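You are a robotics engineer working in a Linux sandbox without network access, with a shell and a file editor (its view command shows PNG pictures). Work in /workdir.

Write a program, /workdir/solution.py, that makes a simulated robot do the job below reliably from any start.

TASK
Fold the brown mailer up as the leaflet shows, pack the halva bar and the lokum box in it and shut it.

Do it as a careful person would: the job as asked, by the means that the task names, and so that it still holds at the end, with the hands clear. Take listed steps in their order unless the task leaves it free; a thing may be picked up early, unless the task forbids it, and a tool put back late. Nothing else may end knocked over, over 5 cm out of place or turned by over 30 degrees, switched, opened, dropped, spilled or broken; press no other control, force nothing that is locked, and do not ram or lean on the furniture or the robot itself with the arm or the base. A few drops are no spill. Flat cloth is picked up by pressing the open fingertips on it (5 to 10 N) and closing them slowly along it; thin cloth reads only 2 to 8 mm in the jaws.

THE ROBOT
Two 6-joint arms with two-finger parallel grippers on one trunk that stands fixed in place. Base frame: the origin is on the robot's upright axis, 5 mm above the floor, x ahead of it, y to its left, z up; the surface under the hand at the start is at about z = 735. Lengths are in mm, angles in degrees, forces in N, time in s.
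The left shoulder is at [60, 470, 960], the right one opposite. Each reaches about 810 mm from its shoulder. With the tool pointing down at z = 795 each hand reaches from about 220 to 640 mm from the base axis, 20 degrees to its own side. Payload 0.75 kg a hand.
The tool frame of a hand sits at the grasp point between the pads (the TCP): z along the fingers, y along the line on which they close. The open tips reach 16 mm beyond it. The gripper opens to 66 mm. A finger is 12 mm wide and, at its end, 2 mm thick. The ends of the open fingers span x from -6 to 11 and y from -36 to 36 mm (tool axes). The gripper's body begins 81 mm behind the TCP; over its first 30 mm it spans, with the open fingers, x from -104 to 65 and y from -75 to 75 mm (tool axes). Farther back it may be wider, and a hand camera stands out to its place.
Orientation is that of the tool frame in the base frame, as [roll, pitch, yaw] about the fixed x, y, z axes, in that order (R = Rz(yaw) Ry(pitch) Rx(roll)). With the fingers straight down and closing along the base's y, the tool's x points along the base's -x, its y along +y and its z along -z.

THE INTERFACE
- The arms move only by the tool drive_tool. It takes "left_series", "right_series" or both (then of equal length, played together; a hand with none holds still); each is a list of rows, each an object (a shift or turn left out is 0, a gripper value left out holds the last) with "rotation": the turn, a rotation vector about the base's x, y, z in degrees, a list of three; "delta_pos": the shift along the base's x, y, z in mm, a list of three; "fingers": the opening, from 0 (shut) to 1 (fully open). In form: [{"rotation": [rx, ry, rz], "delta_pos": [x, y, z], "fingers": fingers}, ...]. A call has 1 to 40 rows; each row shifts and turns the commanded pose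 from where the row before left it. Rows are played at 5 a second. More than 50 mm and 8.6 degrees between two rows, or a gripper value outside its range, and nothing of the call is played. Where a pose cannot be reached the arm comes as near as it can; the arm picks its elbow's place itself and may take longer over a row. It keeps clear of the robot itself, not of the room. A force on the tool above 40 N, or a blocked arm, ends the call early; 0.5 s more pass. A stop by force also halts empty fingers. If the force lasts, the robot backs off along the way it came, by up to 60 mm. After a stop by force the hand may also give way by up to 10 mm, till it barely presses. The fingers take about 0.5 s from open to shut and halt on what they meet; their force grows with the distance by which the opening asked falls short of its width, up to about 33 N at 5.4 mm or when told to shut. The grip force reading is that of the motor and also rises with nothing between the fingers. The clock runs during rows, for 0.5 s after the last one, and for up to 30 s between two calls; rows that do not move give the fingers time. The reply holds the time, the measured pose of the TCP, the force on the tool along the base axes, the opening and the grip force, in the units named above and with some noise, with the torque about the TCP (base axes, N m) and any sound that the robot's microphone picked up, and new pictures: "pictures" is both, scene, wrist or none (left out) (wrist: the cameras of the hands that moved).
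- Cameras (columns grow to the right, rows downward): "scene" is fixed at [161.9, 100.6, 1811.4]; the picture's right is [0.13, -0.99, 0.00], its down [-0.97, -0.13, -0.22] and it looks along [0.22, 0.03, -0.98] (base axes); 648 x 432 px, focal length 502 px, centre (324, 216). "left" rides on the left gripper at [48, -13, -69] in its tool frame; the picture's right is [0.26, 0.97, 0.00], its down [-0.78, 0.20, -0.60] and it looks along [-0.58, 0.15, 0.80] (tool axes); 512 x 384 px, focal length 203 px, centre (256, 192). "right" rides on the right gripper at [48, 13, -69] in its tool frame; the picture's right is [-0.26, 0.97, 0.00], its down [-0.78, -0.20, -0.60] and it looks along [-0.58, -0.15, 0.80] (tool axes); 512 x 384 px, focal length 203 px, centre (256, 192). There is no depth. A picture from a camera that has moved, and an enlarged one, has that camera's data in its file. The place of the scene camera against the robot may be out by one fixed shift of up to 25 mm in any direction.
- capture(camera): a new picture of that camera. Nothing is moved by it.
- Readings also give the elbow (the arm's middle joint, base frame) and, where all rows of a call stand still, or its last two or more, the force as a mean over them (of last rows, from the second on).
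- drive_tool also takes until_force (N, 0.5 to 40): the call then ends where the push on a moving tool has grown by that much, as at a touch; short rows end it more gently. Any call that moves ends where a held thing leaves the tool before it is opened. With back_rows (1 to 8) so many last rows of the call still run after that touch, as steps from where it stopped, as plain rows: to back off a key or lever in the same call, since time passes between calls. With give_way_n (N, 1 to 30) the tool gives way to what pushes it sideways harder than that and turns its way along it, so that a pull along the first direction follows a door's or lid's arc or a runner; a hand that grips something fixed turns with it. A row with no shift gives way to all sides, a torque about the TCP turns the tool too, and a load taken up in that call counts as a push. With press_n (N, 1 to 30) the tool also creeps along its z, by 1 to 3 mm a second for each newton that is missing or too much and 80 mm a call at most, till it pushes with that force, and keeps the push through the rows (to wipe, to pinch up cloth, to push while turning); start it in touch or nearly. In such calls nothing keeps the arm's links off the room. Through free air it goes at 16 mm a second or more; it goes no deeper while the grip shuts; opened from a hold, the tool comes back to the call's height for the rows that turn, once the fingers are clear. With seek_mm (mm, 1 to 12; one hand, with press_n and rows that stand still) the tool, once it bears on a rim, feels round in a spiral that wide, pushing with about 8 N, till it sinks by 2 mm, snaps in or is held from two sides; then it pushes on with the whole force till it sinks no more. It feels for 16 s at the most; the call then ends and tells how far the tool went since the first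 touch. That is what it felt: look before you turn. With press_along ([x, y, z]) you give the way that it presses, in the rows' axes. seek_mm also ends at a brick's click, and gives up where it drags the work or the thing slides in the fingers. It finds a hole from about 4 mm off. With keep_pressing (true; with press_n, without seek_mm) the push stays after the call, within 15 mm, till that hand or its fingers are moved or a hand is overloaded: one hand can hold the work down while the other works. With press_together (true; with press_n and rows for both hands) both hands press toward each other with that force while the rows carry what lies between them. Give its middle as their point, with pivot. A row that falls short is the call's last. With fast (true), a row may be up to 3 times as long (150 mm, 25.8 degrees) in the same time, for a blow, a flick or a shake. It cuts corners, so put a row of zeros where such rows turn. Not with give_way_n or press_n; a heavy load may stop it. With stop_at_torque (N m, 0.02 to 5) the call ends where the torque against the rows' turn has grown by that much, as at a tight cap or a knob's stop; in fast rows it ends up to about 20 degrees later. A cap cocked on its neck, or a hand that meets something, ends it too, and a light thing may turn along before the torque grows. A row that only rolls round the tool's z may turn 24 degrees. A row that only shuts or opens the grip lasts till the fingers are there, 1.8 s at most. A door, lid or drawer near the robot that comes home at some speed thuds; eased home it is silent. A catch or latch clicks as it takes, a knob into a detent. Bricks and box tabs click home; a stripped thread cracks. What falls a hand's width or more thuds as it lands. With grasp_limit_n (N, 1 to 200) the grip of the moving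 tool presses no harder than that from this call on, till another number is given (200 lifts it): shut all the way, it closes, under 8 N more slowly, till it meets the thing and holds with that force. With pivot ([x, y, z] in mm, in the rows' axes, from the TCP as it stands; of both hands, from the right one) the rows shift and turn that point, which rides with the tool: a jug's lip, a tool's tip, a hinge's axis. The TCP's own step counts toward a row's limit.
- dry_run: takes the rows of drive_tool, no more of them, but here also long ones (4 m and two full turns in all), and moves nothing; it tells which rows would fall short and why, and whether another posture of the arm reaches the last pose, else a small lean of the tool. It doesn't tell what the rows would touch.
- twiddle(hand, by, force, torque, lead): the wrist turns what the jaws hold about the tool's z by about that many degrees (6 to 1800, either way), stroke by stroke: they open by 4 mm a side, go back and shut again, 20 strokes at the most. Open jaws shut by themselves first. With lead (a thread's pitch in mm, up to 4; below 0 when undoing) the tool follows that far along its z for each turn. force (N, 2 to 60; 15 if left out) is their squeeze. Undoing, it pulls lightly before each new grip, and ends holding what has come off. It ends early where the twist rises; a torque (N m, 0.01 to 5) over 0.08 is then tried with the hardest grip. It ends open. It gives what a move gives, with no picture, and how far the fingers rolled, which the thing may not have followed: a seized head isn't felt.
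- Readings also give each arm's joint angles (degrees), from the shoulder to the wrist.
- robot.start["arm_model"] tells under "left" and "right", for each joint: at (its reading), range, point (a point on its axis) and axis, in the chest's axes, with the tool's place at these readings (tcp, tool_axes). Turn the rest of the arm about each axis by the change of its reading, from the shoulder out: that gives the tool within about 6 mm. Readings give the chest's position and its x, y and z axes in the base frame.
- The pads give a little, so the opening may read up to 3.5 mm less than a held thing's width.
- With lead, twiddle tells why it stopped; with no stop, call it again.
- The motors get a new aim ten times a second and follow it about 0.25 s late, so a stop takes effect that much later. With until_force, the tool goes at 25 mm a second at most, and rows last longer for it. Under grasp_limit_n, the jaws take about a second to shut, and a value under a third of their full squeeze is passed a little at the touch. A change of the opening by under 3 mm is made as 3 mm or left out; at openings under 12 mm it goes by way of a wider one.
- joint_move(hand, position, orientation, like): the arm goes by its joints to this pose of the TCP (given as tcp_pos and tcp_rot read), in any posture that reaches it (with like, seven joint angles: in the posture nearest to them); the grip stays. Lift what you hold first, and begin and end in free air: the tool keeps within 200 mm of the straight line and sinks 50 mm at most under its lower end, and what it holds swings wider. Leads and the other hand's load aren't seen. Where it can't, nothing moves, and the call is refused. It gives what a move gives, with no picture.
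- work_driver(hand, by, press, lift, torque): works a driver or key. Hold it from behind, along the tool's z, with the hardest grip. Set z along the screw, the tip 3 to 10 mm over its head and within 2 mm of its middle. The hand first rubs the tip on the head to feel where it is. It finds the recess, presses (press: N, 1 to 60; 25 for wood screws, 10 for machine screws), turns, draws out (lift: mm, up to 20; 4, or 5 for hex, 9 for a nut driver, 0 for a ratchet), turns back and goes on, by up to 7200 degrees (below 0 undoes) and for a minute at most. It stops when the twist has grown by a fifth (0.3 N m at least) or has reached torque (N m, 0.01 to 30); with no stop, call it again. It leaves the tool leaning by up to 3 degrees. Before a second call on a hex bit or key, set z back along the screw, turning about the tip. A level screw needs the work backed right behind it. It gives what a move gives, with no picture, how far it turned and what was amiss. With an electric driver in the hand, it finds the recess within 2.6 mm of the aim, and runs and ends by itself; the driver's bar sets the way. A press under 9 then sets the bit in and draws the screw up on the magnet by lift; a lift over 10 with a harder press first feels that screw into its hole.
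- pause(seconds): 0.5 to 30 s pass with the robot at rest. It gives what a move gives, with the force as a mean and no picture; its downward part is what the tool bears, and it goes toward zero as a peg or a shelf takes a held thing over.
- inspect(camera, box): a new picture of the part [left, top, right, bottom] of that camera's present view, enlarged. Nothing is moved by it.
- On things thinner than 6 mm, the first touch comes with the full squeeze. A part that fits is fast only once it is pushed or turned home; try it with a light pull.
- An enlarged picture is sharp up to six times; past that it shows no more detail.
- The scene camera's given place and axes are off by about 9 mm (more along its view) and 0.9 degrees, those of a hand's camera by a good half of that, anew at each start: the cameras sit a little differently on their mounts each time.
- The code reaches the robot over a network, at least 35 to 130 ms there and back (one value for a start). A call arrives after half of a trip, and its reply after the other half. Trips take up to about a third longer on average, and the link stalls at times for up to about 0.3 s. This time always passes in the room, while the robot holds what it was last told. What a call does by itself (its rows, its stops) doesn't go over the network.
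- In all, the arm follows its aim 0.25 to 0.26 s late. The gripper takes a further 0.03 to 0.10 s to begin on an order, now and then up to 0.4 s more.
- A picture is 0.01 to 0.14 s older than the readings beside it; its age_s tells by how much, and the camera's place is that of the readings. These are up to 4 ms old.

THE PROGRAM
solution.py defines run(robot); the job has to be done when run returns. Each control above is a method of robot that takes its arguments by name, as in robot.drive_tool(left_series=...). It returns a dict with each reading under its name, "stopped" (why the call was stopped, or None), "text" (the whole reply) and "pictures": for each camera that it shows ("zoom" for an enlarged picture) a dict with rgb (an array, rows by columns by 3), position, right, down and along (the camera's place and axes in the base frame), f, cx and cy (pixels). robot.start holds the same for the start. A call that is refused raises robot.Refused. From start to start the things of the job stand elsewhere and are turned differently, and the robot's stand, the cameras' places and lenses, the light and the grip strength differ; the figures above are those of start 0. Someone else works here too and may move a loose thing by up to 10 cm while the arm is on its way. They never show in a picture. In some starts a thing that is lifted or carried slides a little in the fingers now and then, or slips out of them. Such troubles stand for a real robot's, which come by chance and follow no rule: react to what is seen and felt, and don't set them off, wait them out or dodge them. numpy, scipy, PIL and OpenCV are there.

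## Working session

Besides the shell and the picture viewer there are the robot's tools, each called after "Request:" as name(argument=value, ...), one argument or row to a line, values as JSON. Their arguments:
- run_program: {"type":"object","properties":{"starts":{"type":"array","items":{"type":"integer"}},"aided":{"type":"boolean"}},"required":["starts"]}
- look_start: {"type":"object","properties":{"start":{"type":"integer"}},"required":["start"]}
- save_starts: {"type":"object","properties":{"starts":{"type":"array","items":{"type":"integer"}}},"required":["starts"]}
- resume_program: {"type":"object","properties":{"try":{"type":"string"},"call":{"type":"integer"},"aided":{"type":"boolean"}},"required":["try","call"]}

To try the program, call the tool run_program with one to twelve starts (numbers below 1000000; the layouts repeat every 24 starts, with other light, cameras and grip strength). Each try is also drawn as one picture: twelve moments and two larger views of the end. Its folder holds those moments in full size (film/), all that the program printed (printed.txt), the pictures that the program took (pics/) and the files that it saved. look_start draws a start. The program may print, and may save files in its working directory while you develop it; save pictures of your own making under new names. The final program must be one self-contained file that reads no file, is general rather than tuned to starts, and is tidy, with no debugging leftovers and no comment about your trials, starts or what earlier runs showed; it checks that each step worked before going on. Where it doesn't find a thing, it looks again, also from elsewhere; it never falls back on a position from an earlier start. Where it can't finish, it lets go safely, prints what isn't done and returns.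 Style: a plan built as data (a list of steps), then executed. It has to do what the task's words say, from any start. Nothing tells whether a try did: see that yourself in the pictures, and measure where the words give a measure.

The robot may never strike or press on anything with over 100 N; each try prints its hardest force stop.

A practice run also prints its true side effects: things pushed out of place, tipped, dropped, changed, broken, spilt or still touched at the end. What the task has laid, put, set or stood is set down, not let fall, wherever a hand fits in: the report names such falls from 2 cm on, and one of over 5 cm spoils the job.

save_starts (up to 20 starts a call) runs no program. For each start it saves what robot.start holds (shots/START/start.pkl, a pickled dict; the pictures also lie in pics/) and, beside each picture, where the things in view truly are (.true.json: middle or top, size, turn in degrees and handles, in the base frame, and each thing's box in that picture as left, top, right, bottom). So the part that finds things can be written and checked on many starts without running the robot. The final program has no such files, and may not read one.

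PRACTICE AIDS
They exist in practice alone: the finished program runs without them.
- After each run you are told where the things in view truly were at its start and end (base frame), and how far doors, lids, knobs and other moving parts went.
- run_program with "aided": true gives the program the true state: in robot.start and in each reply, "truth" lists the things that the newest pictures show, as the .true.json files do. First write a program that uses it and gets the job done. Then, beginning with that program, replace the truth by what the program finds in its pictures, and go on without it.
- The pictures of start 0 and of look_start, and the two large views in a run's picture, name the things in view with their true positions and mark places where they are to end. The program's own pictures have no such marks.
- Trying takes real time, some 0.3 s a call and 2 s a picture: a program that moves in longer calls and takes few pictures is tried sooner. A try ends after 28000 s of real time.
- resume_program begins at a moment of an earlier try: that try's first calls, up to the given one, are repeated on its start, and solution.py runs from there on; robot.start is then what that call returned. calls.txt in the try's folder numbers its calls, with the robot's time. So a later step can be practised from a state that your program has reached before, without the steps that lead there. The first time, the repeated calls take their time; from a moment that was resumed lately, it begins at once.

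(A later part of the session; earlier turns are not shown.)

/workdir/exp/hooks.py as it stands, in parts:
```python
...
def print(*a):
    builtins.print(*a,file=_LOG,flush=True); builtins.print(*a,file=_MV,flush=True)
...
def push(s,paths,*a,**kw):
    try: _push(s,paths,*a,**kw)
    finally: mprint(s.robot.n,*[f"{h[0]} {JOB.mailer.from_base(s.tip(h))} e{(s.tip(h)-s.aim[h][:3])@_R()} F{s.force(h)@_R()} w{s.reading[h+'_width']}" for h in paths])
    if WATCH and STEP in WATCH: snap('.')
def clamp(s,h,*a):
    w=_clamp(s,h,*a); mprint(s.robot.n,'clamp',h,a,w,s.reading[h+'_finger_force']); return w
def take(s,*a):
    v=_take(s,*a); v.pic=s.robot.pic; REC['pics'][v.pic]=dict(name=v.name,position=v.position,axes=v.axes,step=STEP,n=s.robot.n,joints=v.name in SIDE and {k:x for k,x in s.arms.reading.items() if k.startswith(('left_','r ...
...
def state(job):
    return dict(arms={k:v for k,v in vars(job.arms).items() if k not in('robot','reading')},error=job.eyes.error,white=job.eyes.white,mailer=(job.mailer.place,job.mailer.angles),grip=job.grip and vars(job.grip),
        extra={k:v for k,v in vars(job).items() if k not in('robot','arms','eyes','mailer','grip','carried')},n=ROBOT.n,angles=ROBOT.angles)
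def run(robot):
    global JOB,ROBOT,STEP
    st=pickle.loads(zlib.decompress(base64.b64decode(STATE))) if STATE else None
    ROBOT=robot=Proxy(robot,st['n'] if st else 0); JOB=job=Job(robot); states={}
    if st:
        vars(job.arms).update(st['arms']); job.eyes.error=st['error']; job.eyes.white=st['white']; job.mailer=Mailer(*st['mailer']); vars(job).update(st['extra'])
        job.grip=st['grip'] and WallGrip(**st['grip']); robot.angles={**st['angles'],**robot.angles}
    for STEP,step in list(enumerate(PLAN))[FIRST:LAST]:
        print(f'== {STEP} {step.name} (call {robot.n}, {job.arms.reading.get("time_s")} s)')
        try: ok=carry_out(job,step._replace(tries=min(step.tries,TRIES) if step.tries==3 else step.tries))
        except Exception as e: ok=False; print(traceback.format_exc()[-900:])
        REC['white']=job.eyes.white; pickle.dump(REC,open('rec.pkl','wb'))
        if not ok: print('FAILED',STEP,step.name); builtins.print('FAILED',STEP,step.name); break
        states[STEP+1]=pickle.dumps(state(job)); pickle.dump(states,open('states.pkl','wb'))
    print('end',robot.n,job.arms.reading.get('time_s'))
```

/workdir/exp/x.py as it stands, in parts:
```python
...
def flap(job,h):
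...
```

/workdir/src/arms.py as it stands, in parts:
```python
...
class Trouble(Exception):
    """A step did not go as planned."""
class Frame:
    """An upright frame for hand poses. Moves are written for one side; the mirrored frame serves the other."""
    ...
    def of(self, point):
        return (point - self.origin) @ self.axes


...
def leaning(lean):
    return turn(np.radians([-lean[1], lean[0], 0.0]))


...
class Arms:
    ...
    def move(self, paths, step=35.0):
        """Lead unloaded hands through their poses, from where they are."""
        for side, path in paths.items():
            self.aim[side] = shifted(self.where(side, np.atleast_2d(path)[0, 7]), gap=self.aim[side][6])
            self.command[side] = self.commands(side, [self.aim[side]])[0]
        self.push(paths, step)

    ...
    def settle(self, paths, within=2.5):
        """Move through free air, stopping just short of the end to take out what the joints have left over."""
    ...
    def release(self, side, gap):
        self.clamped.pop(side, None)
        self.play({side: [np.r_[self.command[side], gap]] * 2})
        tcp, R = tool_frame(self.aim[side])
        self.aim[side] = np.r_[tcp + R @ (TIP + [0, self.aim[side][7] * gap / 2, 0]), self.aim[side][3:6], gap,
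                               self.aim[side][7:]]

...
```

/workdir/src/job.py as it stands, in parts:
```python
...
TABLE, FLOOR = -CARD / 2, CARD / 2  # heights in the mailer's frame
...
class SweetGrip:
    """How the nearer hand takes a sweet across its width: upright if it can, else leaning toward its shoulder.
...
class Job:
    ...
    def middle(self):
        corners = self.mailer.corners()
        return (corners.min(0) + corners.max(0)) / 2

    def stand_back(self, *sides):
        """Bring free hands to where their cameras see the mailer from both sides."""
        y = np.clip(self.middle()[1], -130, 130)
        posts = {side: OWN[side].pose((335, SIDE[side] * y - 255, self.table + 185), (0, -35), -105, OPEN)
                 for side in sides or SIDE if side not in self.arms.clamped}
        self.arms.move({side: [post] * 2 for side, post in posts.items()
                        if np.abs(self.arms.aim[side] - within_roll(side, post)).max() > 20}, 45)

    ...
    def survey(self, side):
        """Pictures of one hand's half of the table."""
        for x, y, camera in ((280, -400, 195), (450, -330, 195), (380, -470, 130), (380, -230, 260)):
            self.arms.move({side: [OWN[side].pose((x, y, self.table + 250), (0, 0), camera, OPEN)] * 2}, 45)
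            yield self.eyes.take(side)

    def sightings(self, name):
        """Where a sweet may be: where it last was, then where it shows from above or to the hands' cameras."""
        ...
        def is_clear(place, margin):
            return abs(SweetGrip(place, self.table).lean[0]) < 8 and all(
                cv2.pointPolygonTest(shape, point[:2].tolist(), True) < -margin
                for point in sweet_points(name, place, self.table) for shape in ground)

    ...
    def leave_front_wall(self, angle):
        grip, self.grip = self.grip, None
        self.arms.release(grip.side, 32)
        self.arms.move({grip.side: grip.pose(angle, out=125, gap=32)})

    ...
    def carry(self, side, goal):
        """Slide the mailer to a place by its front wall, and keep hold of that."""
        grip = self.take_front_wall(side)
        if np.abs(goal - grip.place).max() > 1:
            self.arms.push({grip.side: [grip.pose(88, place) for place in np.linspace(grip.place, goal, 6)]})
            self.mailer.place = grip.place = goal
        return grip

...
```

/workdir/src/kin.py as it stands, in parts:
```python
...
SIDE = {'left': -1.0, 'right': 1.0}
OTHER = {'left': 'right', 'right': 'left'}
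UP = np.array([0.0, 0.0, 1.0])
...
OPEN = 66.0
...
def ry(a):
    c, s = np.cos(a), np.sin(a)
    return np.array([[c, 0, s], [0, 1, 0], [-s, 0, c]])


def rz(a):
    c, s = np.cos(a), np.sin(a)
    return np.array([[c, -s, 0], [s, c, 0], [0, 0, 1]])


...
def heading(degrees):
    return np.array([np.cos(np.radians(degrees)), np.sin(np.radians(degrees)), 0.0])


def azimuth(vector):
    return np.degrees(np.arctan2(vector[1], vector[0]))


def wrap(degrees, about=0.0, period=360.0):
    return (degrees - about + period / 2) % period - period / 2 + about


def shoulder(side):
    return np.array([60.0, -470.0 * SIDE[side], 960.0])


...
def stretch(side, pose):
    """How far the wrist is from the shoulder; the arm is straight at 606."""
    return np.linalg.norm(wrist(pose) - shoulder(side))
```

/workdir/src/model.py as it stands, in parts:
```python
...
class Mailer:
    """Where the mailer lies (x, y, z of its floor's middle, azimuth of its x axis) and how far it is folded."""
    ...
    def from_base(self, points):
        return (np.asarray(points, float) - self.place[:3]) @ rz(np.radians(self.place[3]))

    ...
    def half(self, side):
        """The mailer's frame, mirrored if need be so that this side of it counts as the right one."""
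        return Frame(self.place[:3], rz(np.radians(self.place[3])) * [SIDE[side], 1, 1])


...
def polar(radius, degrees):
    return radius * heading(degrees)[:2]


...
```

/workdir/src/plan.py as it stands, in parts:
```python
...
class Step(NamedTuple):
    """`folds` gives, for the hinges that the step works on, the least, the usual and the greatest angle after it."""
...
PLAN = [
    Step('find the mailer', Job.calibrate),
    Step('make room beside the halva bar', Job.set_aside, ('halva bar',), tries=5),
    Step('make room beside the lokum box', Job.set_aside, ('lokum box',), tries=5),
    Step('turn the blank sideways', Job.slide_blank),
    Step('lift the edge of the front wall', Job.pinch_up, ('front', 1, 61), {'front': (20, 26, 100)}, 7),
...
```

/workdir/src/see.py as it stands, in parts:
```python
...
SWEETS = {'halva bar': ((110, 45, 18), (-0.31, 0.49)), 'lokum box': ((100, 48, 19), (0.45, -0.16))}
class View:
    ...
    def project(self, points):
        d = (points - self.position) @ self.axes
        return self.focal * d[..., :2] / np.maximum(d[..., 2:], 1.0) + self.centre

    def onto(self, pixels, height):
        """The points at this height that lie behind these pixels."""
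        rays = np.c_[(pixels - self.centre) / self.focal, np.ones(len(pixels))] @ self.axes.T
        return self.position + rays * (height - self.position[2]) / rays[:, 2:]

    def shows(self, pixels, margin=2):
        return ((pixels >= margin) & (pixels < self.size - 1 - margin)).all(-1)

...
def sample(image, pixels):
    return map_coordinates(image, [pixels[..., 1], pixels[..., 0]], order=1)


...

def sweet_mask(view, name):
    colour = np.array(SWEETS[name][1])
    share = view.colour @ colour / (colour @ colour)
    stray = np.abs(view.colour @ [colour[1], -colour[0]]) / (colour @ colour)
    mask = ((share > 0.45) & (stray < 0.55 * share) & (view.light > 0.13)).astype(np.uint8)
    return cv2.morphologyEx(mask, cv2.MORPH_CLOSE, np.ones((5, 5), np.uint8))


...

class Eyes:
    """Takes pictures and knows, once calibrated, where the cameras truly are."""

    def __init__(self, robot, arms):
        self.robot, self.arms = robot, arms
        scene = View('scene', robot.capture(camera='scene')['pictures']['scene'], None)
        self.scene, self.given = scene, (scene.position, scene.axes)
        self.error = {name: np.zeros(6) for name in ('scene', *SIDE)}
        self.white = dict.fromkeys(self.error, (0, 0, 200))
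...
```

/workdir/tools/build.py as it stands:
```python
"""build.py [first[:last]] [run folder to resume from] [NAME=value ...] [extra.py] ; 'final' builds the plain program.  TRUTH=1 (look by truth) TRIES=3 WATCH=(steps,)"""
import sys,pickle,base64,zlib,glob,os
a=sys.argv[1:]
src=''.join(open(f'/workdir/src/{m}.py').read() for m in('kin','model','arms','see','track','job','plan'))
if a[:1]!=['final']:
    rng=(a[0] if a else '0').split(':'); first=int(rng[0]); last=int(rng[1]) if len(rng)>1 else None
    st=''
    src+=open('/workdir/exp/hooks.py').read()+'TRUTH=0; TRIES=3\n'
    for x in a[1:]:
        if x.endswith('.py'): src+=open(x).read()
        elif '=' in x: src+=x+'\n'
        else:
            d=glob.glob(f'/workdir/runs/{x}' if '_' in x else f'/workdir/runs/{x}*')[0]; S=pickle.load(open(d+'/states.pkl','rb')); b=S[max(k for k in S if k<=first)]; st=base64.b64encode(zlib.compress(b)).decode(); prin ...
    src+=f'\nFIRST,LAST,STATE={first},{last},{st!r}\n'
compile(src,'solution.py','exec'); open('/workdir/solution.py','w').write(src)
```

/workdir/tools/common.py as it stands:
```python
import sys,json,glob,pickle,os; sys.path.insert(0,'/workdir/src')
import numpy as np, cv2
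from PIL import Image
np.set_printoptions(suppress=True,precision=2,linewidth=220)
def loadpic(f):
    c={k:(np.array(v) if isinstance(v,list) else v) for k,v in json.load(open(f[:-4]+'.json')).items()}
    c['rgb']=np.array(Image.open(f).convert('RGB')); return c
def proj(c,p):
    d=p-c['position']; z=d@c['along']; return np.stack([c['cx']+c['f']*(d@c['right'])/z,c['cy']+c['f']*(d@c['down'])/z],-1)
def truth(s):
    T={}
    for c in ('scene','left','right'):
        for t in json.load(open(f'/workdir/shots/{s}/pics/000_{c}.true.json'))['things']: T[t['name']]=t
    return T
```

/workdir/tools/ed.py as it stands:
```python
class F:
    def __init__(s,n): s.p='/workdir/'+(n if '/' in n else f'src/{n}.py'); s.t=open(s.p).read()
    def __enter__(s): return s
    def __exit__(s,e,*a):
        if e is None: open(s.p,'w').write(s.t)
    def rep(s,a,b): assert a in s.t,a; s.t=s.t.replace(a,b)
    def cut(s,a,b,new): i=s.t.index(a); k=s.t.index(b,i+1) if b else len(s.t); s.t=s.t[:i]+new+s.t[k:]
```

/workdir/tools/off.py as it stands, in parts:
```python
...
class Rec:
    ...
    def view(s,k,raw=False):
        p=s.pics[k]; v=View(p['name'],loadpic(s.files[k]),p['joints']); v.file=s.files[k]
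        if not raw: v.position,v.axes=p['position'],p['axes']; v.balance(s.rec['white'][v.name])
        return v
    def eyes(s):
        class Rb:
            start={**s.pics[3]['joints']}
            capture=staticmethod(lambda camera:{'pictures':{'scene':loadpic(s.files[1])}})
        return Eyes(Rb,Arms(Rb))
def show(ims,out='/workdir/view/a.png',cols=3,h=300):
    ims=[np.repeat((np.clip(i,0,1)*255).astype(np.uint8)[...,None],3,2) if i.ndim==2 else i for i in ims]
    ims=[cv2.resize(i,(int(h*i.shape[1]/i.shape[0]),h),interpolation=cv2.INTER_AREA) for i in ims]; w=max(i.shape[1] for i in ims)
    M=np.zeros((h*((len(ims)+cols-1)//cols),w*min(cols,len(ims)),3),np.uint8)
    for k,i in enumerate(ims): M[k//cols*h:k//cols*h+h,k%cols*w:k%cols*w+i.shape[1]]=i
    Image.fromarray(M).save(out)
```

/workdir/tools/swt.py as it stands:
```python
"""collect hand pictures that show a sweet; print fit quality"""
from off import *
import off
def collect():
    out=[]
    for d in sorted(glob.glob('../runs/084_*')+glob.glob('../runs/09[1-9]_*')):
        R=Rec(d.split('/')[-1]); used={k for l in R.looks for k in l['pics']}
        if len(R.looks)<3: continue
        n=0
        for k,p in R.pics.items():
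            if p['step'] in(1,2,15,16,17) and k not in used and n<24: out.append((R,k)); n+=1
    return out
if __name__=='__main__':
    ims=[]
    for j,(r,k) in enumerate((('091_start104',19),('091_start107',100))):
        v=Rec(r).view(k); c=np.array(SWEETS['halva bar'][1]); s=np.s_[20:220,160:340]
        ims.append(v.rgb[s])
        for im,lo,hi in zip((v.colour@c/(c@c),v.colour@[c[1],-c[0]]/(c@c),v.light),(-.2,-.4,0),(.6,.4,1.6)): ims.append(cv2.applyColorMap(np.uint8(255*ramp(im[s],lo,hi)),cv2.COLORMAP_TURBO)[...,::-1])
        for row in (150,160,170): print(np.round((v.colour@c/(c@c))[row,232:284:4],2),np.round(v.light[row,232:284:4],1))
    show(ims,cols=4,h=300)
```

```bash
cd /workdir && cp -r src old/src_091 && PYTHONPATH=tools python3 - <<'E'
from ed import F
with F('see') as f:
    f.cut("def sweet_mask","class Eyes",'''class Sweet:
    """Where a sweet lies: the point of the ground below its middle, and the azimuth and slope of its long side."""

    def __init__(self, name, foot, yaw, slope=0.0):
        self.name, self.foot, self.yaw, self.slope = name, np.array(foot, float), yaw, slope
        self.size = np.array(SWEETS[name][0])

    def face(self, level=-1, margin=0.0):
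        """A grid of points over its bottom (level -1) or its top (level 1), grown by a margin."""
        R = rz(np.radians(self.yaw)) @ ry(np.radians(self.slope))
        grid = np.array([(x, y, level) for x in np.linspace(-1, 1, 9) for y in np.linspace(-1, 1, 5)])
        return grid * (self.size / 2 + (margin, margin, 0)) @ R.T + self.foot + np.abs(R[2]) @ self.size / 2 * UP


def sweet_mask(view, name):
    """Where a picture has a sweet's colour, which glare makes pale."""
    colour = np.array(SWEETS[name][1])
    share = view.colour @ colour / (colour @ colour)
    stray = np.abs(view.colour @ [colour[1], -colour[0]]) / (colour @ colour)
    mask = (share > np.interp(view.light, (0.6, 1), (0.45, 0.22))) & (stray < 0.55 * share) & (view.light > 0.13)
    return cv2.morphologyEx(cv2.medianBlur(mask.astype(np.uint8), 3), cv2.MORPH_CLOSE, np.ones((5, 5), np.uint8))


def shows_sweet(view, sweet):
    """Whether a sweet's colour shows all over its top, if it lies there."""
    pixels = view.project(sweet.face(1, -4))
    near = cv2.dilate(sweet_mask(view, sweet.name), np.ones((15, 15), np.uint8))
    return sample(near, pixels[view.shows(pixels)]).mean() > 0.8


def bare_table(views, name):
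    """A test of whether points all show nothing but the table, or this sweet, in one of these pictures."""
    masks = [((np.linalg.norm(view.colour, axis=-1) < 0.12) & (view.light > 0.45))
             | cv2.dilate(sweet_mask(view, name), np.ones((9, 9), np.uint8)) for view in views]
    return lambda points: np.max([sample(mask, view.project(points)) for mask, view in zip(masks, views)], 0).all()


def fit_sweet(view, hull, guess):
    """The sweet near a guess whose outline is most like this one, and by how many pixels it mostly differs."""
    ways = np.array([heading(angle)[:2] for angle in range(0, 360, 10)]).T

    def placed(x):
        return Sweet(guess.name, (*x[:2], guess.foot[2]), x[2], guess.slope)

    def misfit(x):
        drawn = view.project(np.r_[placed(x).face(-1), placed(x).face(1)])
        return (drawn @ ways).max(0) - (hull @ ways).max(0) - 0.5

    fit = least_squares(misfit, [*guess.foot[:2], guess.yaw], loss='soft_l1')
    fit = least_squares(misfit, fit.x, loss='cauchy', f_scale=1.5)
    return placed(fit.x), np.percentile(np.abs(fit.fun), 75)


def find_sweet(view, name, ground):
    """A sweet that lies or leans on the ground at this height, or None, and whether it is seen whole."""
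    size, glimpse = SWEETS[name][0], None
    contours = cv2.findContours(sweet_mask(view, name), cv2.RETR_EXTERNAL, cv2.CHAIN_APPROX_NONE)[0]
    for contour in sorted(contours, key=cv2.contourArea, reverse=True)[:6]:
        hull = cv2.convexHull(contour)[:, 0].astype(float)
        (x, y), (a, b), yaw = cv2.minAreaRect(view.onto(hull, ground + size[2])[:, :2].astype(np.float32))
        if cv2.contourArea(contour) < 40 or not (180 < x < 720 and abs(y) < 700 and 1000 < a * b < 15000):
            continue
        pixel = (np.array([x, y, ground]) - view.position) @ view.axes[:, 2] / view.focal
        for slope in (0, -33, 33):
            sweet, misfit = fit_sweet(view, hull, Sweet(name, (x, y, ground), yaw + 90 * (b > a), slope))
            if misfit < 1 + (1.5 if slope else 2.5) / pixel:
                return sweet, True
            glimpse = glimpse or sweet
    return glimpse, False


''')
E
cd tools; python3 - <<'E'
from swt import *
import time
cnt={}; bad=[]; t=time.process_time()
for R,k in collect():
    p=R.pics[k]; st=p['step']-(R.name<'09' and p['step']>14)
    if st not in(1,2,15,16): continue
    name='halva bar' if st in(1,15) else 'lokum box'; v=R.view(k); z=R.looks[0]['before'][0][2]-1.5
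    inbox=p['name']!='scene' and st>2 and abs(v.position[1])<110
    if p['name']!='scene' and v.position[2]-z<130: continue
    kind='scene' if p['name']=='scene' else 'box' if inbox else 'hover' if v.position[2]-z<230 else 'survey'
    s,whole=find_sweet(v,name,z+inbox*(3+18*(st==16)))
    T=[np.r_[l['things'][name]['centre'][:2]+l['off'][:2],l['things'][name]['yaw']] for l in R.looks if name in l['things']]
    e=s and T and min(np.linalg.norm(s.foot[:2]-t_[:2]) for t_ in T)
    key=(kind,'none' if s is None else 'part' if not whole else 'lean' if s.slope else 'ok'); cnt.setdefault(key,[]).append(e or 0)
    if key[1]!='ok' and kind in('hover','box') and s is not None or key[1]=='lean': bad.append((R.name,k,key,e and round(e)))
print({k:(len(v),round(float(np.median(v)),1)) for k,v in cnt.items()},time.process_time()-t); print(bad)
E
```

```text
{('scene', 'ok'): (38, 2.1), ('survey', 'part'): (51, 22.5), ('survey', 'ok'): (83, 1.8), ('hover', 'ok'): (164, 2.0), ('scene', 'part'): (10, 21.5), ('scene', 'lean'): (3, 17.6), ('survey', 'none'): (69, 0.0), ('box', 'ok'): (23, 0.9), ('survey', 'lean'): (1, 55.5), ('hover', 'part'): (3, 23.4), ('hover', 'none'): (1, 0.0), ('scene', 'none'): (2, 0.0)} 16.829811097999997
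[('084_start12', 26, ('scene', 'lean'), 18), ('084_start12', 30, ('scene', 'lean'), 19), ('084_start2', 34, ('survey', 'lean'), 56), ('084_start21', 18, ('scene', 'lean'), 16), ('084_start9', 101, ('hover', 'part'), 2), ('091_start112', 29, ('hover', 'part'), 23), ('091_start96', 30, ('hover', 'part'), 35)]
```

```bash
cd /workdir/tools; python3 - <<'E'
from off import *
ims=[]
for r,k,n in (('084_start9',101,'lokum box'),('091_start112',29,'halva bar'),('091_start104',19,'halva bar'),('091_start107',100,'halva bar')):
    R=Rec(r); v=R.view(k); ims+=[v.rgb,sweet_mask(v,n).astype(float)]; print(R.pics[k]['step'])
show(ims,cols=4,h=240)
E
```

```text
16
1
1
15
```

View /workdir/view/a.png

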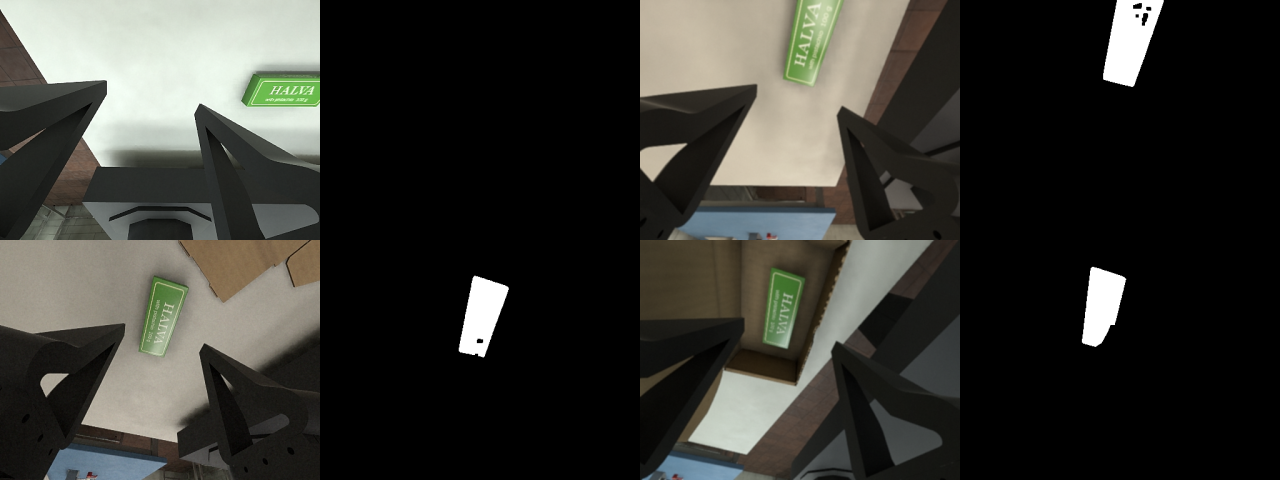

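```bash
cd /workdir && PYTHONPATH=tools python3 - <<'E'
from ed import F
with F('job') as f:
    f.cut("    def __init__(self, place, table):","class Job:",'''    def __init__(self, sweet):
        self.sweet, self.side = sweet, 'left' if sweet.foot[1] > 0 else 'right'
        ahead, s = azimuth(sweet.foot - shoulder(self.side)), SIDE[self.side]
        self.frame = Frame(sweet.foot, rz(np.radians(ahead + s * max(wrap(s * (sweet.yaw - ahead), 94, 180), 16))))
        toward = azimuth(self.frame.of(shoulder(self.side)))
        for amount in range(41):
            self.lean = np.clip(polar(amount, toward), (-25, -10), (25, 10))
            if stretch(self.side, self.pose(0)) < 568:
                break

    def pose(self, height, gap=OPEN, shift=(0, 0)):
        point = (*shift, 7 + 0.2 * abs(self.lean[1])) + height * leaning(self.lean)[:, 2]
        return self.frame.pose(point, self.lean, 0, gap)


''')
    f.cut("    def sightings(self","    def folding_ground",'''    def sightings(self, name):
        """Where a sweet may be: where it last was, then where it shows from above or to the hands' cameras."""
        yield self.sweets.get(name)
        self.stand_back()
        yield find_sweet(self.eyes.take('scene'), name, self.table)[0]
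        first = SweetGrip(self.sweets[name]).side if name in self.sweets else 'left'
        for side in (first, OTHER[first]):
            self.stand_back(OTHER[side])
            for view in self.survey(side):
                yield find_sweet(view, name, self.table)[0]

    def hover(self, name):
        """Bring a hand over a sweet, following it until the hand's camera finds it right below."""
        for sweet in self.sightings(name):
            for *shift, height in ((15, 0, 95), (15, 0, 95), (-10, 25, 130), (10, -25, 115)):
                if sweet is None or self.lies_in_box(sweet):
                    break
                grip = SweetGrip(sweet)
                self.stand_back(OTHER[grip.side])
                self.arms.move({grip.side: [grip.pose(z, OPEN, shift) for z in (150, height, height)]})
                sweet, whole = find_sweet(self.eyes.take(grip.side), name, self.table)
                if whole and np.linalg.norm(sweet.foot - grip.sweet.foot) < 25:
                    self.sweets[name] = sweet
                    return SweetGrip(sweet)
        raise Trouble(f'the {name} is nowhere to be seen')

    def grip_sweet(self, side, sweet):
        """Close the jaws gently on a sweet; tells their gap."""
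        width = self.arms.aim[side][6] = self.arms.clamp(side, 4)
        if abs(width - sweet.size[1]) > 6:
            raise Trouble(f'the jaws have not got the {sweet.name}')
        return width

    def pick_up(self, name):
        grip = self.hover(name)
        self.arms.settle({grip.side: [grip.pose(55), grip.pose(23)]})
        if not shows_sweet(self.eyes.take(grip.side), grip.sweet):
            raise Trouble(f'the {name} has been moved')
        self.arms.push({grip.side: grip.pose(0)})
        self.carried = grip
        return grip, self.grip_sweet(grip.side, grip.sweet)

''')
    f.cut("        def is_clear(place","    # ------------------------------------------------------------ the front and back",'''        def is_clear(sweet, margin):
            return abs(SweetGrip(sweet).lean[0]) < 8 and all(
                cv2.pointPolygonTest(shape, point[:2].tolist(), True) < -margin
                for point in sweet.face() for shape in ground)

        grip = self.hover(name)
        side, start = grip.side, grip.sweet
        if not is_clear(start, 22):
            is_bare = bare_table(list(self.survey(side)), name)
            spots = [Sweet(name, (x, -SIDE[side] * y, self.table), yaw)
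                     for x in range(290, 540, 15) for y in range(250, 580, 15) for yaw in (0, 45, 90, 135)]
            spots.sort(key=lambda spot: np.linalg.norm(spot.foot - start.foot))
            spot = next((spot for margin in (45, 25, 5) for spot in spots
                         if is_clear(spot, 32) and is_bare(spot.face(margin=margin))), None)
            if spot is None:
                raise Trouble(f'there is no room to set the {name} aside')
            (grip, width), goal = self.pick_up(name), SweetGrip(spot)
            goal.lean = grip.lean * (1, 0)
            arms.push({side: [grip.pose(20, width), goal.pose(20, width)]})
            self.sweets[name] = spot
            arms.push({side: goal.pose(-0.5, width)}, 8)
            arms.release(side, OPEN)
            arms.push({side: goal.pose(60)})
            if not is_clear(self.hover(name).sweet, 15):
                raise Trouble(f'the {name} still lies in the way')
        self.stand_back()

    def lies_in_box(self, sweet):
        return self.mailer.is_box() and (np.abs(self.mailer.from_base(sweet.foot)[:2]) < (98, 59)).all()

    def over_box(self, side, point, gap=OPEN, lean=0.0):
        """The hand leans toward the front wall by as much as it takes to keep off the open lid."""
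        return self.mailer.half(side).pose(point, (lean, np.interp(point[1], (-7, 15), (-3, -13))), 180, gap)

    def find_in_box(self, name, side, level):
        """Look into the box for a sweet that lies on this level."""
        for x in (-15, 30, -50):
            self.arms.move({side: [self.over_box(side, (x, -30, 120))] * 2})
            sweet, whole = find_sweet(self.eyes.take(side), name, self.mailer.place[2] + FLOOR + level)
            if whole:
                break
        self.arms.move({side: self.over_box(side, (190, -35, 150), lean=15)})
        return sweet if sweet and self.lies_in_box(sweet) else None

    def bring_to_box(self, name, level):
        """Hold a sweet over the middle of the box; one that has slipped into the box is taken up there.

        Gives the hand, its gap and its lean.
        """
        arms, side = self.arms, self.carried and self.carried.side
        sweet = name in self.sent and self.find_in_box(name, side, level)
        if sweet:
            x, y = np.clip(self.mailer.half(side).of(sweet.foot)[:2], (-65, -19), (65, 17))
            arms.settle({side: [self.over_box(side, point) for point in ((x, -30, 110), (x, y, 75), (x, y, 50))]})
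            arms.push({side: self.over_box(side, (x, y, FLOOR + level + 6))}, 15)
            width, lean = self.grip_sweet(side, sweet), 0
            arms.push({side: [self.over_box(side, (*at, level + 24), width) for at in ((x, y), (0, -7))]}, 15)
            return side, width, lean
        grip, width = self.pick_up(name)
        side, lean, lifted = grip.side, -grip.lean[0], grip.pose(15, width)
        way = [self.over_box(side, point, width, lean) for point in (
            self.mailer.half(side).of(lifted[:3]), (190, -25, 22), (175, -25, 88), (0, -20, 88), (0, -7, 76))]
        self.sent.add(name)
        arms.push({side: [lifted, *way[:-1]]})
        arms.settle({side: way[-2:]})
        return side, width, lean

    def pack(self, name, level):
        """Lay a sweet in the middle of the box, at this height over its floor."""
        self.face_robot()
        arms, (side, width, lean) = self.arms, self.bring_to_box(name, level)
        arms.push({side: self.over_box(side, (0, -7, FLOOR + level + 7.5), width, lean)}, 15)
        arms.release(side, width + 7)
        arms.push({side: [self.over_box(side, point, width + 7, lean) for point in ((0, -8, 70), (0, -30, 110))]})
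        sweet = self.find_in_box(name, side, level)
        if not sweet or (np.abs(self.mailer.from_base(sweet.face())[:, :2]) > (82, 50)).any():
            raise Trouble(f'the {name} does not lie well in the box')

''')
    f.rep("self.sweets, self.carried = {}, None","self.sweets, self.carried, self.sent = {}, None, set()")
    f.rep("""np.interp(point[1], (-7, 15), (-3, -13))), 180, gap)""","""tilt), 180, gap)""")
    f.rep("""        return self.mailer.half(side).pose(point, (lean, tilt)""","""        tilt = np.interp(point[1], (-7, 15), (-3, -13)) if point[0] < 90 else -3
        return self.mailer.half(side).pose(point, (lean, tilt)""")
    f.rep('''    def face_robot(self):''','''    def carry_box(self, goal):
        """Slide the box to a place between the fingertips of both hands."""
        def beside(side, place, out=0.0, up=0.0, push=0.0):
            return Mailer(place).half(side).pose((102 + out, 0, 32 + up), (58, 0), 0, OPEN, force=(-push, 0, 0))

        places = np.linspace(self.mailer.place, goal, 6)
        self.arms.settle({side: [beside(side, places[0], *at) for at in ((110, 130), (60, 40), (8, 0))]
                          for side in SIDE}, 4)
        self.arms.push({side: [*(beside(side, place, push=4) for place in places), beside(side, goal, 15)]
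                        for side in SIDE}, 12)
        self.arms.move({side: beside(side, goal, 110, 130) for side in SIDE})
        self.mailer.place = goal

    def face_robot(self):''')
    f.rep("""            self.carry('left' if self.mailer.place[3] < -90 else 'right', goal)
            self.leave_front_wall(88)
""","""            if self.mailer.is_box():
                self.carry_box(goal)
            else:
                self.carry('left' if self.mailer.place[3] < -90 else 'right', goal)
                self.leave_front_wall(88)
""")
    f.rep("for side in SIDE if side not in self.arms.clamped]\n            self.mailer, misfit","for side in SIDE if self.grip or side not in self.arms.clamped]\n            self.mailer, misfit")
with F('model') as f:
    f.rep("""    def to_base(self""","""    def is_box(self):
        return min(self['left outer'], self['right outer']) > 75

    def to_base(self""")
with F('plan') as f:
    f.rep("{'front': (75, 86, 100)}","{'front': (70, 86, 100)}")
    f.rep("(20, 26, 100)}, 7)","(20, 26, 100)}, 14)")
    f.rep("'lid': (83, 91, 100)","'lid': (82, 91, 100)")
E
cat > exp/x_92.py <<'E'
# drop the halva on its way into the box; then move the box
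_b=Job.bring_to_box; DROPS={'halva bar':(70,-20,88),'lokum box':(20,-28,88)}
def b(s,name,level):
    r=_b(s,name,level)
    if name in DROPS:
        s.arms.move({r[0]:s.over_box(r[0],DROPS.pop(name),r[1],r[2])}); s.arms.release(r[0],OPEN); raise Trouble('test drop')
    return r
Job.bring_to_box=b
def mv(job): job.carry_box(job.mailer.place+(35,50,0,15))
PLAN.insert(20,Step('move',mv))
E
python3 tools/build.py 15 091_start107 exp/x_92.py
```

```text
resume 091_start107 call 329
```

```bash
cd /workdir && PYTHONPATH=tools python3 - <<'E'
from ed import F
with F('exp/hooks.py') as f:
    f.rep("'grip','carried')}","'grip','carried','sweets')},sweets={k:(k,v.foot,v.yaw,v.slope) for k,v in job.sweets.items()}")
    f.rep("vars(job).update(st['extra'])","vars(job).update(st['extra']); job.sweets={k:Sweet(*v) for k,v in st.get('sweets',{}).items()}")
E
python3 tools/build.py 15 091_start107 exp/x_92.py
```

```text
resume 091_start107 call 329
```

Request:
resume_program(
  try="091_start107",
  call=329,
  aided=true,
)

```text
start 107: the program ran to its end; ended at 1069 s after 156 calls; force stops 0; side effects: lokum box was let fall 4 cm into its place; picture: runs/092_start107/film.png
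truly, at the start (base frame, mm): brown mailer middle [426.0, -46.0, 747.0], turned -116.0 degrees; halva bar middle [385.0, 363.0, 754.0], turned 59.0 degrees; brown mailer inside top [430.0, -48.0, 748.0], turned -116.0 degrees; lokum box middle [426.0, -339.0, 755.0], turned -10.0 degrees; brown mailer right back ear middle [452.0, -194.0, 747.0], turned to 0.0 degrees (shut 90.0, open 0.0); brown mailer right inner wall middle [340.0, -222.0, 747.0], turned to 0.0 degrees (shut 90.0, open 0.0); brown mailer right wall top middle [354.0, -192.0, 747.0], turned to 0.0 degrees (shut 90.0, open 0.0); brown mailer right lid wing middle [538.0, -223.0, 747.0], turned to 0.0 degrees (shut 90.0, open 0.0); brown mailer right outer wall middle [369.0, -162.0, 747.0], turned to -0.0 degrees (shut 90.0, open 0.0); brown mailer back wall middle [507.0, -86.0, 747.0], turned to -0.0 degrees (shut 90.0, open 0.0); brown mailer right front ear middle [294.0, -116.0, 747.0], turned to -0.0 degrees (shut 90.0, open 0.0); brown mailer lid middle [585.0, -124.0, 747.0], turned to -0.0 degrees (shut 90.0, open 0.0); brown mailer left front ear middle [400.0, 101.0, 747.0], turned to -0.0 degrees (shut 90.0, open 0.0); brown mailer tuck flap middle [661.0, -161.0, 747.0], turned to -0.0 degrees (shut 90.0, open 0.0); brown mailer front wall middle [346.0, -7.0, 747.0], turned to 0.0 degrees (shut 90.0, open 0.0); brown mailer left outer wall middle [483.0, 70.0, 747.0], turned to -0.0 degrees (shut 90.0, open 0.0)
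truly, at the end (base frame, mm): brown mailer middle [332.0, -5.0, 747.0], turned -91.0 degrees; halva bar middle [351.0, 1.0, 757.0], turned 95.0 degrees; brown mailer inside top [336.0, -5.0, 748.0], turned -91.0 degrees; lokum box middle [312.0, -26.0, 768.0], turned -85.0 degrees; brown mailer right lid wing middle [389.0, -116.0, 866.0], turned to 0.1 degrees (shut 90.0, open 0.0); brown mailer left lid wing middle [395.0, 103.0, 866.0], turned to 0.3 degrees (shut 90.0, open 0.0); brown mailer right wall top middle [329.0, -100.0, 808.0], turned to 83.9 degrees (shut 90.0, open 0.0); brown mailer left wall top middle [334.0, 90.0, 808.0], turned to 83.4 degrees (shut 90.0, open 0.0); brown mailer left outer wall middle [334.0, 93.0, 778.0], turned to 89.6 degrees (shut 90.0, open 0.0); brown mailer right outer wall middle [329.0, -104.0, 778.0], turned to 89.6 degrees (shut 90.0, open 0.0); brown mailer left inner wall middle [334.0, 86.0, 779.0], turned to 95.9 degrees (shut 90.0, open 0.0); brown mailer right inner wall middle [329.0, -97.0, 779.0], turned to 95.4 degrees (shut 90.0, open 0.0); brown mailer right front ear middle [296.0, -99.0, 777.0], turned to 89.5 degrees (shut 90.0, open 0.0); brown mailer tuck flap middle [394.0, -7.0, 950.0], turned to -2.7 degrees (shut 90.0, open 0.0); brown mailer lid middle [392.0, -7.0, 865.0], turned to -0.1 degrees (shut 90.0, open 0.0); brown mailer back wall middle [391.0, -7.0, 778.0], turned to 89.4 degrees (shut 90.0, open 0.0)
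truly, parts that move: brown mailer right back ear turns from 90 (shut) to 0 (open) degrees: 0 at the start, 0 to 134.7 on the way, 89.5 at the end; brown mailer right inner wall turns from 90 (shut) to 0 (open) degrees: 0 at the start, -0.6 to 108.8 on the way, 95.4 at the end; brown mailer right wall top turns from 90 (shut) to 0 (open) degrees: 0 at the start, -1.1 to 99.5 on the way, 83.9 at the end; brown mailer right lid wing turns from 90 (shut) to 0 (open) degrees: 0 at the start, 0 to 0.1 on the way, 0.1 at the end; brown mailer right outer wall turns from 90 (shut) to 0 (open) degrees: -0 at the start, -0.1 to 90.4 on the way, 89.6 at the end; brown mailer back wall turns from 90 (shut) to 0 (open) degrees: -0 at the start, -0.1 to 126.7 on the way, 89.4 at the end; brown mailer right front ear turns from 90 (shut) to 0 (open) degrees: -0 at the start, -20.5 to 146.3 on the way, 89.5 at the end; brown mailer lid turns from 90 (shut) to 0 (open) degrees: -0 at the start, -5 to 7.1 on the way, -0.1 at the end
FAILED 16 pack the lokum box
```

```bash
cd /workdir && cut -c1-170 runs/092*/out.txt
```

```text
== 15 pack the halva bar (call 330, 740.2 s)
pack the halva bar: test drop
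353  T  [352  -2 747 -89]  front=89 back=89 flap=-3 LfEa=90 LbEa=90? LOu=90 LTo=83 LIn=96 RfEa=90 RbEa=90? ROu=90 RTo=84 RIn=95
       halva bar [330  66 796  91  49]
       lokum box [ 461 -426  755  -89    0]
373  T  [352   2 747 -90]  
       halva bar [343   5 757  93   0]
== 16 pack the lokum box (call 373, 820.8 s)
pack the lokum box: test drop
407  T  [352   2 747 -90]  
       lokum box [327 -23 776 -91   0]
pack the lokum box: the jaws have not got the lokum box
422  T  [348   1 747 -91]  
       halva bar [355   6 757  95   0]
       lokum box [325 -21 771 -85  38]
pack the lokum box: the jaws have not got the lokum box
438  T  [350  -3 747 -90]  
       halva bar [359   3 757  97   0]
       lokum box [325 -26 769 -83  30]
pack the lokum box: the jaws have not got the lokum box
453  T  [344  -3 747 -90]  
       halva bar [356   3 757  96   0]
       lokum box [320 -25 768 -84  28]
pack the lokum box: the jaws have not got the lokum box
470  T  [337  -5 747 -91]  
       halva bar [353   1 757  96   0]
       lokum box [315 -27 768 -84  27]
pack the lokum box: the jaws have not got the lokum box
485  T  [332  -5 747 -91]  
       lokum box [312 -26 768 -85  26]
FAILED 16 pack the lokum box
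end 485 1068.5
```

```bash
cd /workdir && PYTHONPATH=tools python3 - <<'E'
from ed import F
with F('job') as f:
    f.cut("    def lies_in_box","    # ------------------------------------------------------------ the front and back",'''    def lies_in_box(self, sweet):
        return self.mailer.is_box() and (np.abs(self.mailer.from_base(sweet.foot)[:2]) < (98, 59)).all()

    def lies_well(self, sweet):
        """Whether a sweet lies flat in the box and leaves room for the wings and the flap."""
        return not sweet.slope and (np.abs(self.mailer.from_base(sweet.face())[:, :2]) < (82, 51)).all()

    def over_box(self, side, point, gap=OPEN, lean=0.0, tilt=-3.0):
        """The hand leans outward by `lean`; a little `tilt` toward the front wall keeps it off the open lid."""
        return self.mailer.half(side).pose(point, (lean, tilt), 180, gap)

    def find_in_box(self, name, side, level):
        """Look into the box for a sweet that lies on this level."""
        for x in (-15, 30, -50):
            self.arms.move({side: [self.over_box(side, (x, -30, 120))] * 2})
            sweet, whole = find_sweet(self.eyes.take(side), name, self.mailer.place[2] + FLOOR + level)
            if whole:
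                break
        self.arms.move({side: self.over_box(side, (190, -35, 150), lean=15)})
        return sweet if sweet and self.lies_in_box(sweet) else None

    def bring_to_box(self, name):
        """Pick a sweet up and hold it over the middle of the box. Gives the hand, its gap and its lean."""
        grip, width = self.pick_up(name)
        side, lean, lifted = grip.side, -grip.lean[0], grip.pose(15, width)
        way = [self.over_box(side, point, width, lean, tilt) for *point, tilt in (
            (*self.mailer.half(side).of(lifted[:3]), -3), (190, -22, 22, -3), (175, -18, 88, -8), (85, -12, 88, -8),
            (20, -10, 86, -6), (0, -7, 70, -3))]
        self.packer[name] = side
        self.arms.push({side: [lifted, *way[:-1]]})
        self.arms.settle({side: way[-2:]})
        return side, width, lean

    def take_up_in_box(self, side, sweet, level):
        """Grip a sweet that has slipped into the box and hold it over the middle. Gives the same as bring_to_box."""
        arms, gap = self.arms, sweet.size[1] + 12
        x, y = np.clip(self.mailer.half(side).of(sweet.foot)[:2], (-65, -22), (65, 18))
        tilt = np.interp(y, (-20, 15), (3, -13))
        arms.settle({side: [self.over_box(side, (x, -30, 110), gap),
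                            *(self.over_box(side, (x, y, z), gap, 0, tilt) for z in (85, 55))]})
        arms.push({side: self.over_box(side, (x, y, FLOOR + level + 6), gap, 0, tilt)}, 15)
        width = self.grip_sweet(side, sweet)
        arms.push({side: [self.over_box(side, (x, y, level + 24), width, 0, tilt),
                          self.over_box(side, (0, -7, level + 24), width)]}, 15)
        return side, width, 0

    def pack(self, name, level):
        """Lay a sweet in the middle of the box, at this height over its floor."""
        self.face_robot()
        arms, side = self.arms, self.packer.get(name)
        sweet = side and self.find_in_box(name, side, level)
        if sweet and self.lies_well(sweet) and abs(self.mailer.from_base(sweet.foot)[1]) > 19:
            return  # no finger fits between it and the wall
        side, width, lean = self.take_up_in_box(side, sweet, level) if sweet else self.bring_to_box(name)
        arms.push({side: self.over_box(side, (0, -7, FLOOR + level + 7.5), width, lean)}, 15)
        arms.release(side, width + 7)
        arms.push({side: [self.over_box(side, point, width + 7, lean) for point in ((0, -8, 70), (0, -30, 110))]})
        sweet = self.find_in_box(name, side, level)
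        if not (sweet and self.lies_well(sweet)):
            raise Trouble(f'the {name} does not lie well in the box')

''')
    f.rep("self.sweets, self.carried, self.sent = {}, None, set()","self.sweets, self.packer, self.carried = {}, {}, None")
E
cat > exp/x_92.py <<'E'
_b=Job.bring_to_box; DROPS={'halva bar':(30,-11,88),'lokum box':(72,-12,88)}
def b(s,name):
    r=_b(s,name)
    if name in DROPS:
        s.arms.push({r[0]:[s.over_box(r[0],p,r[1],r[2],-8) for p in ((0,-10,88),DROPS.pop(name))]}); s.arms.release(r[0],OPEN); raise Trouble('test drop')
    return r
Job.bring_to_box=b
def mv(job): job.carry_box(job.mailer.place+(35,50,0,15))
PLAN.insert(20,Step('move',mv))
E
python3 tools/build.py 15 091_start107 exp/x_92.py
```

```text
resume 091_start107 call 329
```

Request:
resume_program(
  try="091_start107",
  call=329,
  aided=true,
)

```text
start 107: the program ran to its end; ended at 1148 s after 187 calls; force stops 0; side effects: sweet halva was dropped, not set down; halva bar was let fall 5 cm into its place; lokum box was let fall 3 cm into its place; picture: runs/093_start107/film.png
truly, at the start (base frame, mm): brown mailer middle [426.0, -46.0, 747.0], turned -116.0 degrees; halva bar middle [385.0, 363.0, 754.0], turned 59.0 degrees; brown mailer inside top [430.0, -48.0, 748.0], turned -116.0 degrees; lokum box middle [426.0, -339.0, 755.0], turned -10.0 degrees; brown mailer right back ear middle [452.0, -194.0, 747.0], turned to 0.0 degrees (shut 90.0, open 0.0); brown mailer right inner wall middle [340.0, -222.0, 747.0], turned to 0.0 degrees (shut 90.0, open 0.0); brown mailer right wall top middle [354.0, -192.0, 747.0], turned to 0.0 degrees (shut 90.0, open 0.0); brown mailer right lid wing middle [538.0, -223.0, 747.0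], turned to 0.0 degrees (shut 90.0, open 0.0); brown mailer right outer wall middle [369.0, -162.0, 747.0], turned to -0.0 degrees (shut 90.0, open 0.0); brown mailer back wall middle [507.0, -86.0, 747.0], turned to -0.0 degrees (shut 90.0, open 0.0); brown mailer right front ear middle [294.0, -116.0, 747.0], turned to -0.0 degrees (shut 90.0, open 0.0); brown mailer lid middle [585.0, -124.0, 747.0], turned to -0.0 degrees (shut 90.0, open 0.0); brown mailer left front ear middle [400.0, 101.0, 747.0], turned to -0.0 degrees (shut 90.0, open 0.0); brown mailer tuck flap middle [661.0, -161.0, 747.0], turned to -0.0 degrees (shut 90.0, open 0.0); brown mailer front wall middle [346.0, -7.0, 747.0], turned to 0.0 degrees (shut 90.0, open 0.0); brown mailer left outer wall middle [483.0, 70.0, 747.0], turned to -0.0 degrees (shut 90.0, open 0.0)
truly, at the end (base frame, mm): brown mailer middle [357.0, 2.0, 747.0], turned -89.0 degrees; brown mailer left wall top middle [355.0, 97.0, 808.0], turned to 83.3 degrees (shut 90.0, open 0.0); brown mailer right wall top middle [359.0, -93.0, 808.0], turned to 84.0 degrees (shut 90.0, open 0.0); brown mailer left outer wall middle [355.0, 101.0, 778.0], turned to 89.6 degrees (shut 90.0, open 0.0); brown mailer right outer wall middle [359.0, -96.0, 778.0], turned to 89.6 degrees (shut 90.0, open 0.0); brown mailer right front ear middle [326.0, -94.0, 777.0], turned to 89.5 degrees (shut 90.0, open 0.0); brown mailer left inner wall middle [355.0, 94.0, 779.0], turned to 95.9 degrees (shut 90.0, open 0.0); brown mailer left lid wing middle [356.0, 88.0, 783.0], turned to 93.7 degrees (shut 90.0, open 0.0); brown mailer right inner wall middle [359.0, -89.0, 779.0], turned to 95.3 degrees (shut 90.0, open 0.0); brown mailer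 right lid wing middle [359.0, -84.0, 783.0], turned to 92.1 degrees (shut 90.0, open 0.0); brown mailer lid middle [358.0, 2.0, 806.0], turned to 91.1 degrees (shut 90.0, open 0.0); brown mailer front wall middle [298.0, 1.0, 777.0], turned to 89.2 degrees (shut 90.0, open 0.0); brown mailer tuck flap middle [301.0, 1.0, 776.0], turned to 88.5 degrees (shut 90.0, open 0.0); brown mailer back wall middle [416.0, 3.0, 778.0], turned to 91.2 degrees (shut 90.0, open 0.0)
truly, parts that move: brown mailer right back ear turns from 90 (shut) to 0 (open) degrees: 0 at the start, 0 to 0 on the way, 0 at the end; brown mailer right inner wall turns from 90 (shut) to 0 (open) degrees: 0 at the start, 0 to 95.4 on the way, 95.3 at the end; brown mailer right wall top turns from 90 (shut) to 0 (open) degrees: 0 at the start, 0 to 84 on the way, 84 at the end; brown mailer right lid wing turns from 90 (shut) to 0 (open) degrees: 0 at the start, 0 to 155.3 on the way, 92.1 at the end; brown mailer right outer wall turns from 90 (shut) to 0 (open) degrees: -0 at the start, -0 to 89.6 on the way, 89.6 at the end; brown mailer back wall turns from 90 (shut) to 0 (open) degrees: -0 at the start, -0 to 91.3 on the way, 91.2 at the end; brown mailer right front ear turns from 90 (shut) to 0 (open) degrees: -0 at the start, -0 to 89.5 on the way, 89.5 at the end; brown mailer lid turns from 90 (shut) to 0 (open) degrees: -0 at the start, -4.6 to 91.1 on the way, 91.1 at the end
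```

```bash
cd /workdir && cut -c1-170 runs/093*/out.txt
```

```text
== 15 pack the halva bar (call 330, 740.2 s)
   ! 340 stopped in row 6 (left hand): the held thing left the tool; the commanded pose is now the measured one
pack the halva bar: stopped in row 6 (left hand): the held thing left the tool; the commanded pose is now the measured one
348  T  [352  -2 747 -89]  front=89 back=89 flap=-3 LfEa=90 LbEa=90? LOu=90 LTo=83 LIn=96 RfEa=90 RbEa=83? ROu=90 RTo=84 RIn=95
       halva bar [384 364 754  63   0]
       lokum box [ 461 -426  755  -89    0]
pack the halva bar: test drop
370  T  [352  -2 747 -89]  
       halva bar [341  28 757  91   0]
388  T  [353   3 747 -89]  
       halva bar [345  -6 757  91   0]
== 16 pack the lokum box (call 388, 852.3 s)
pack the lokum box: test drop
417  T  [353   3 747 -89]  
       lokum box [341 -65 804 -89  36]
435  T  [356   2 747 -88]  
       halva bar [348  -7 757  92   0]
       lokum box [344 -11 776 -91   0]
== 17 fold in the right wing (call 435, 944.9 s)
452  T  [356   2 747 -88]  RWi=92
== 18 fold in the left wing (call 452, 994.9 s)
469  T  [356   2 747 -88]  LWi=94
== 19 fold the flap (call 469, 1045.6 s)
483  T  [357   2 747 -88]  lid=32 flap=57
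== 20 move (call 483, 1087.0 s)
491  T  [351  39 747 -75]  back=91 lid=30
       halva bar [343  28 757 104   0]
       lokum box [341  24 776 -80   0]
494  T  [351  39 747 -75]  
== 21 shut the lid (call 494, 1101.5 s)
502  T  [360   4 747 -89]  
       halva bar [352  -6 757  94   0]
       lokum box [350  -9 776 -90   0]
516  T  [357   2 747 -89]  lid=91 flap=88
       halva bar [349  -7 757  94   0]
       lokum box [347 -11 776 -90   0]
end 516 1147.4
```

```bash
cd /workdir && for r in 092_start107 093_start107; do grep -m1 -B4 -A3 clamp runs/$r/moves.txt | cut -c1-140; echo; done; grep -B5 -A2 "held thing left" runs/084_start18/moves.txt runs/084_start2/moves.txt -h | cut -c1-140 | grep -B4 -A3 "(4,)"; grep -h "clamp .* (4,)" runs/091*/moves.txt | awk '{print $5,$6}' | sort | uniq -c | sort -k2 | tr '\n' ';'
```

```text
333 l [-352.9   31.7  102.8] e[ 0.3 -0.   2.3] F[-0.5  1.1  3.4] w66.0
335 l [-366.6   38.9   44.2] e[-1.5  1.2  1.7] F[0.7 0.8 3.5] w66.0
336 l [-365.5   39.    29.9] e[-0.4  1.4  1.4] F[-0.1  1.5  2.7] w66.0
338 l [-365.6   39.     7.2] e[-0.5  1.3  1.7] F[0.9 1.6 3. ] w66.0
339 clamp left (4,) 44.8 3.6
340 l [  1.3 -20.8  88.7] e[ 1.3 -0.8  0.7] F[-11.7  -7.    0. ] w44.8
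341 l [  1.9 -19.   85.6] e[ 1.9 -1.7  0.1] F[-12.4  -8.   -0.3] w44.8
342 l [-0.8 -4.4 76.8] e[-0.8  2.6  0.8] F[-12.   -7.    0.3] w44.8

333 l [-353.1   32.6  102.9] e[0.4 0.1 2.4] F[0.1 1.5 3.5] w66.0
335 l [-366.1   39.8   45.1] e[-0.9  1.7  2.6] F[1.  1.1 3.2] w66.0
336 l [-365.9   38.6   29.7] e[-0.6  0.4  1.2] F[0.3 1.8 2.4] w66.0
338 l [-365.3   38.4    6.2] e[-0.   0.3  0.7] F[0.  0.8 2.9] w66.0
339 clamp left (4,) 45.0 3.9
   ! 340 stopped in row 6 (left hand): the held thing left the tool; the commanded pose is now the measured one
340 l [-364.5   36.4   17.8] e[0. 0. 0.] F[-1.2 -2.8  1. ] w20.2
pack the halva bar: stopped in row 6 (left hand): the held thing left the tool; the commanded pose is now the measured one

385 r [516.1 -39.2 101. ] e[ 2.4 -2.6  0.5] F[0.2 1.7 3.7] w65.9
387 r [514.8 -47.9  41.5] e[-1.2  1.9 -1. ] F[-0.2  2.8  3. ] w65.9
388 r [516.5 -48.   28.8] e[0.5 1.8 0.3] F[0.4 2.3 2.4] w65.9
390 r [516.  -48.3   6.1] e[-0.1  1.4  0.6] F[0.1 2.5 2.7] w65.9
391 clamp right (4,) 47.7 4.8
   ! 392 stopped in row 6 (right hand): the held thing left the tool; the commanded pose is now the measured one
392 r [515.9 -48.3  20.7] e[0. 0. 0.] F[-0.9 -0.7  2.4] w17.9
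pack the lokum box: stopped in row 6 (right hand): the held thing left the tool; the commanded pose is now the measured one
      1 44.8 2.8;      1 44.8 3.7;      1 44.8 3.8;      1 44.8 4.3;      1 44.8 5.3;      1 44.9 2.8;      1 44.9 2.9;      1 44.9 3.1;      1 44.9 3.4;      1 44.9 3.8;      1 44.9 3.9;      1 44.9 4.9;      1 44.9 5.2;      1 45.0 2.3;      2 45.0 3.9;      1 45.0 4.2;      1 47.5 4.9;      1 47.5 5.2;      1 47.6 3.9;      2 47.6 4.3;      2 47.6 5.4;      1 47.7 3.2;      1 47.7 3.7;      1 47.7 3.9;      1 47.7 4.2;      1 47.8 2.8;      1 47.8 3.5;      1 47.8 3.6;      1 47.8 3.8;      1 47.8 4.1;      1 48.0 3.7;      1 48.1 3.9;
```

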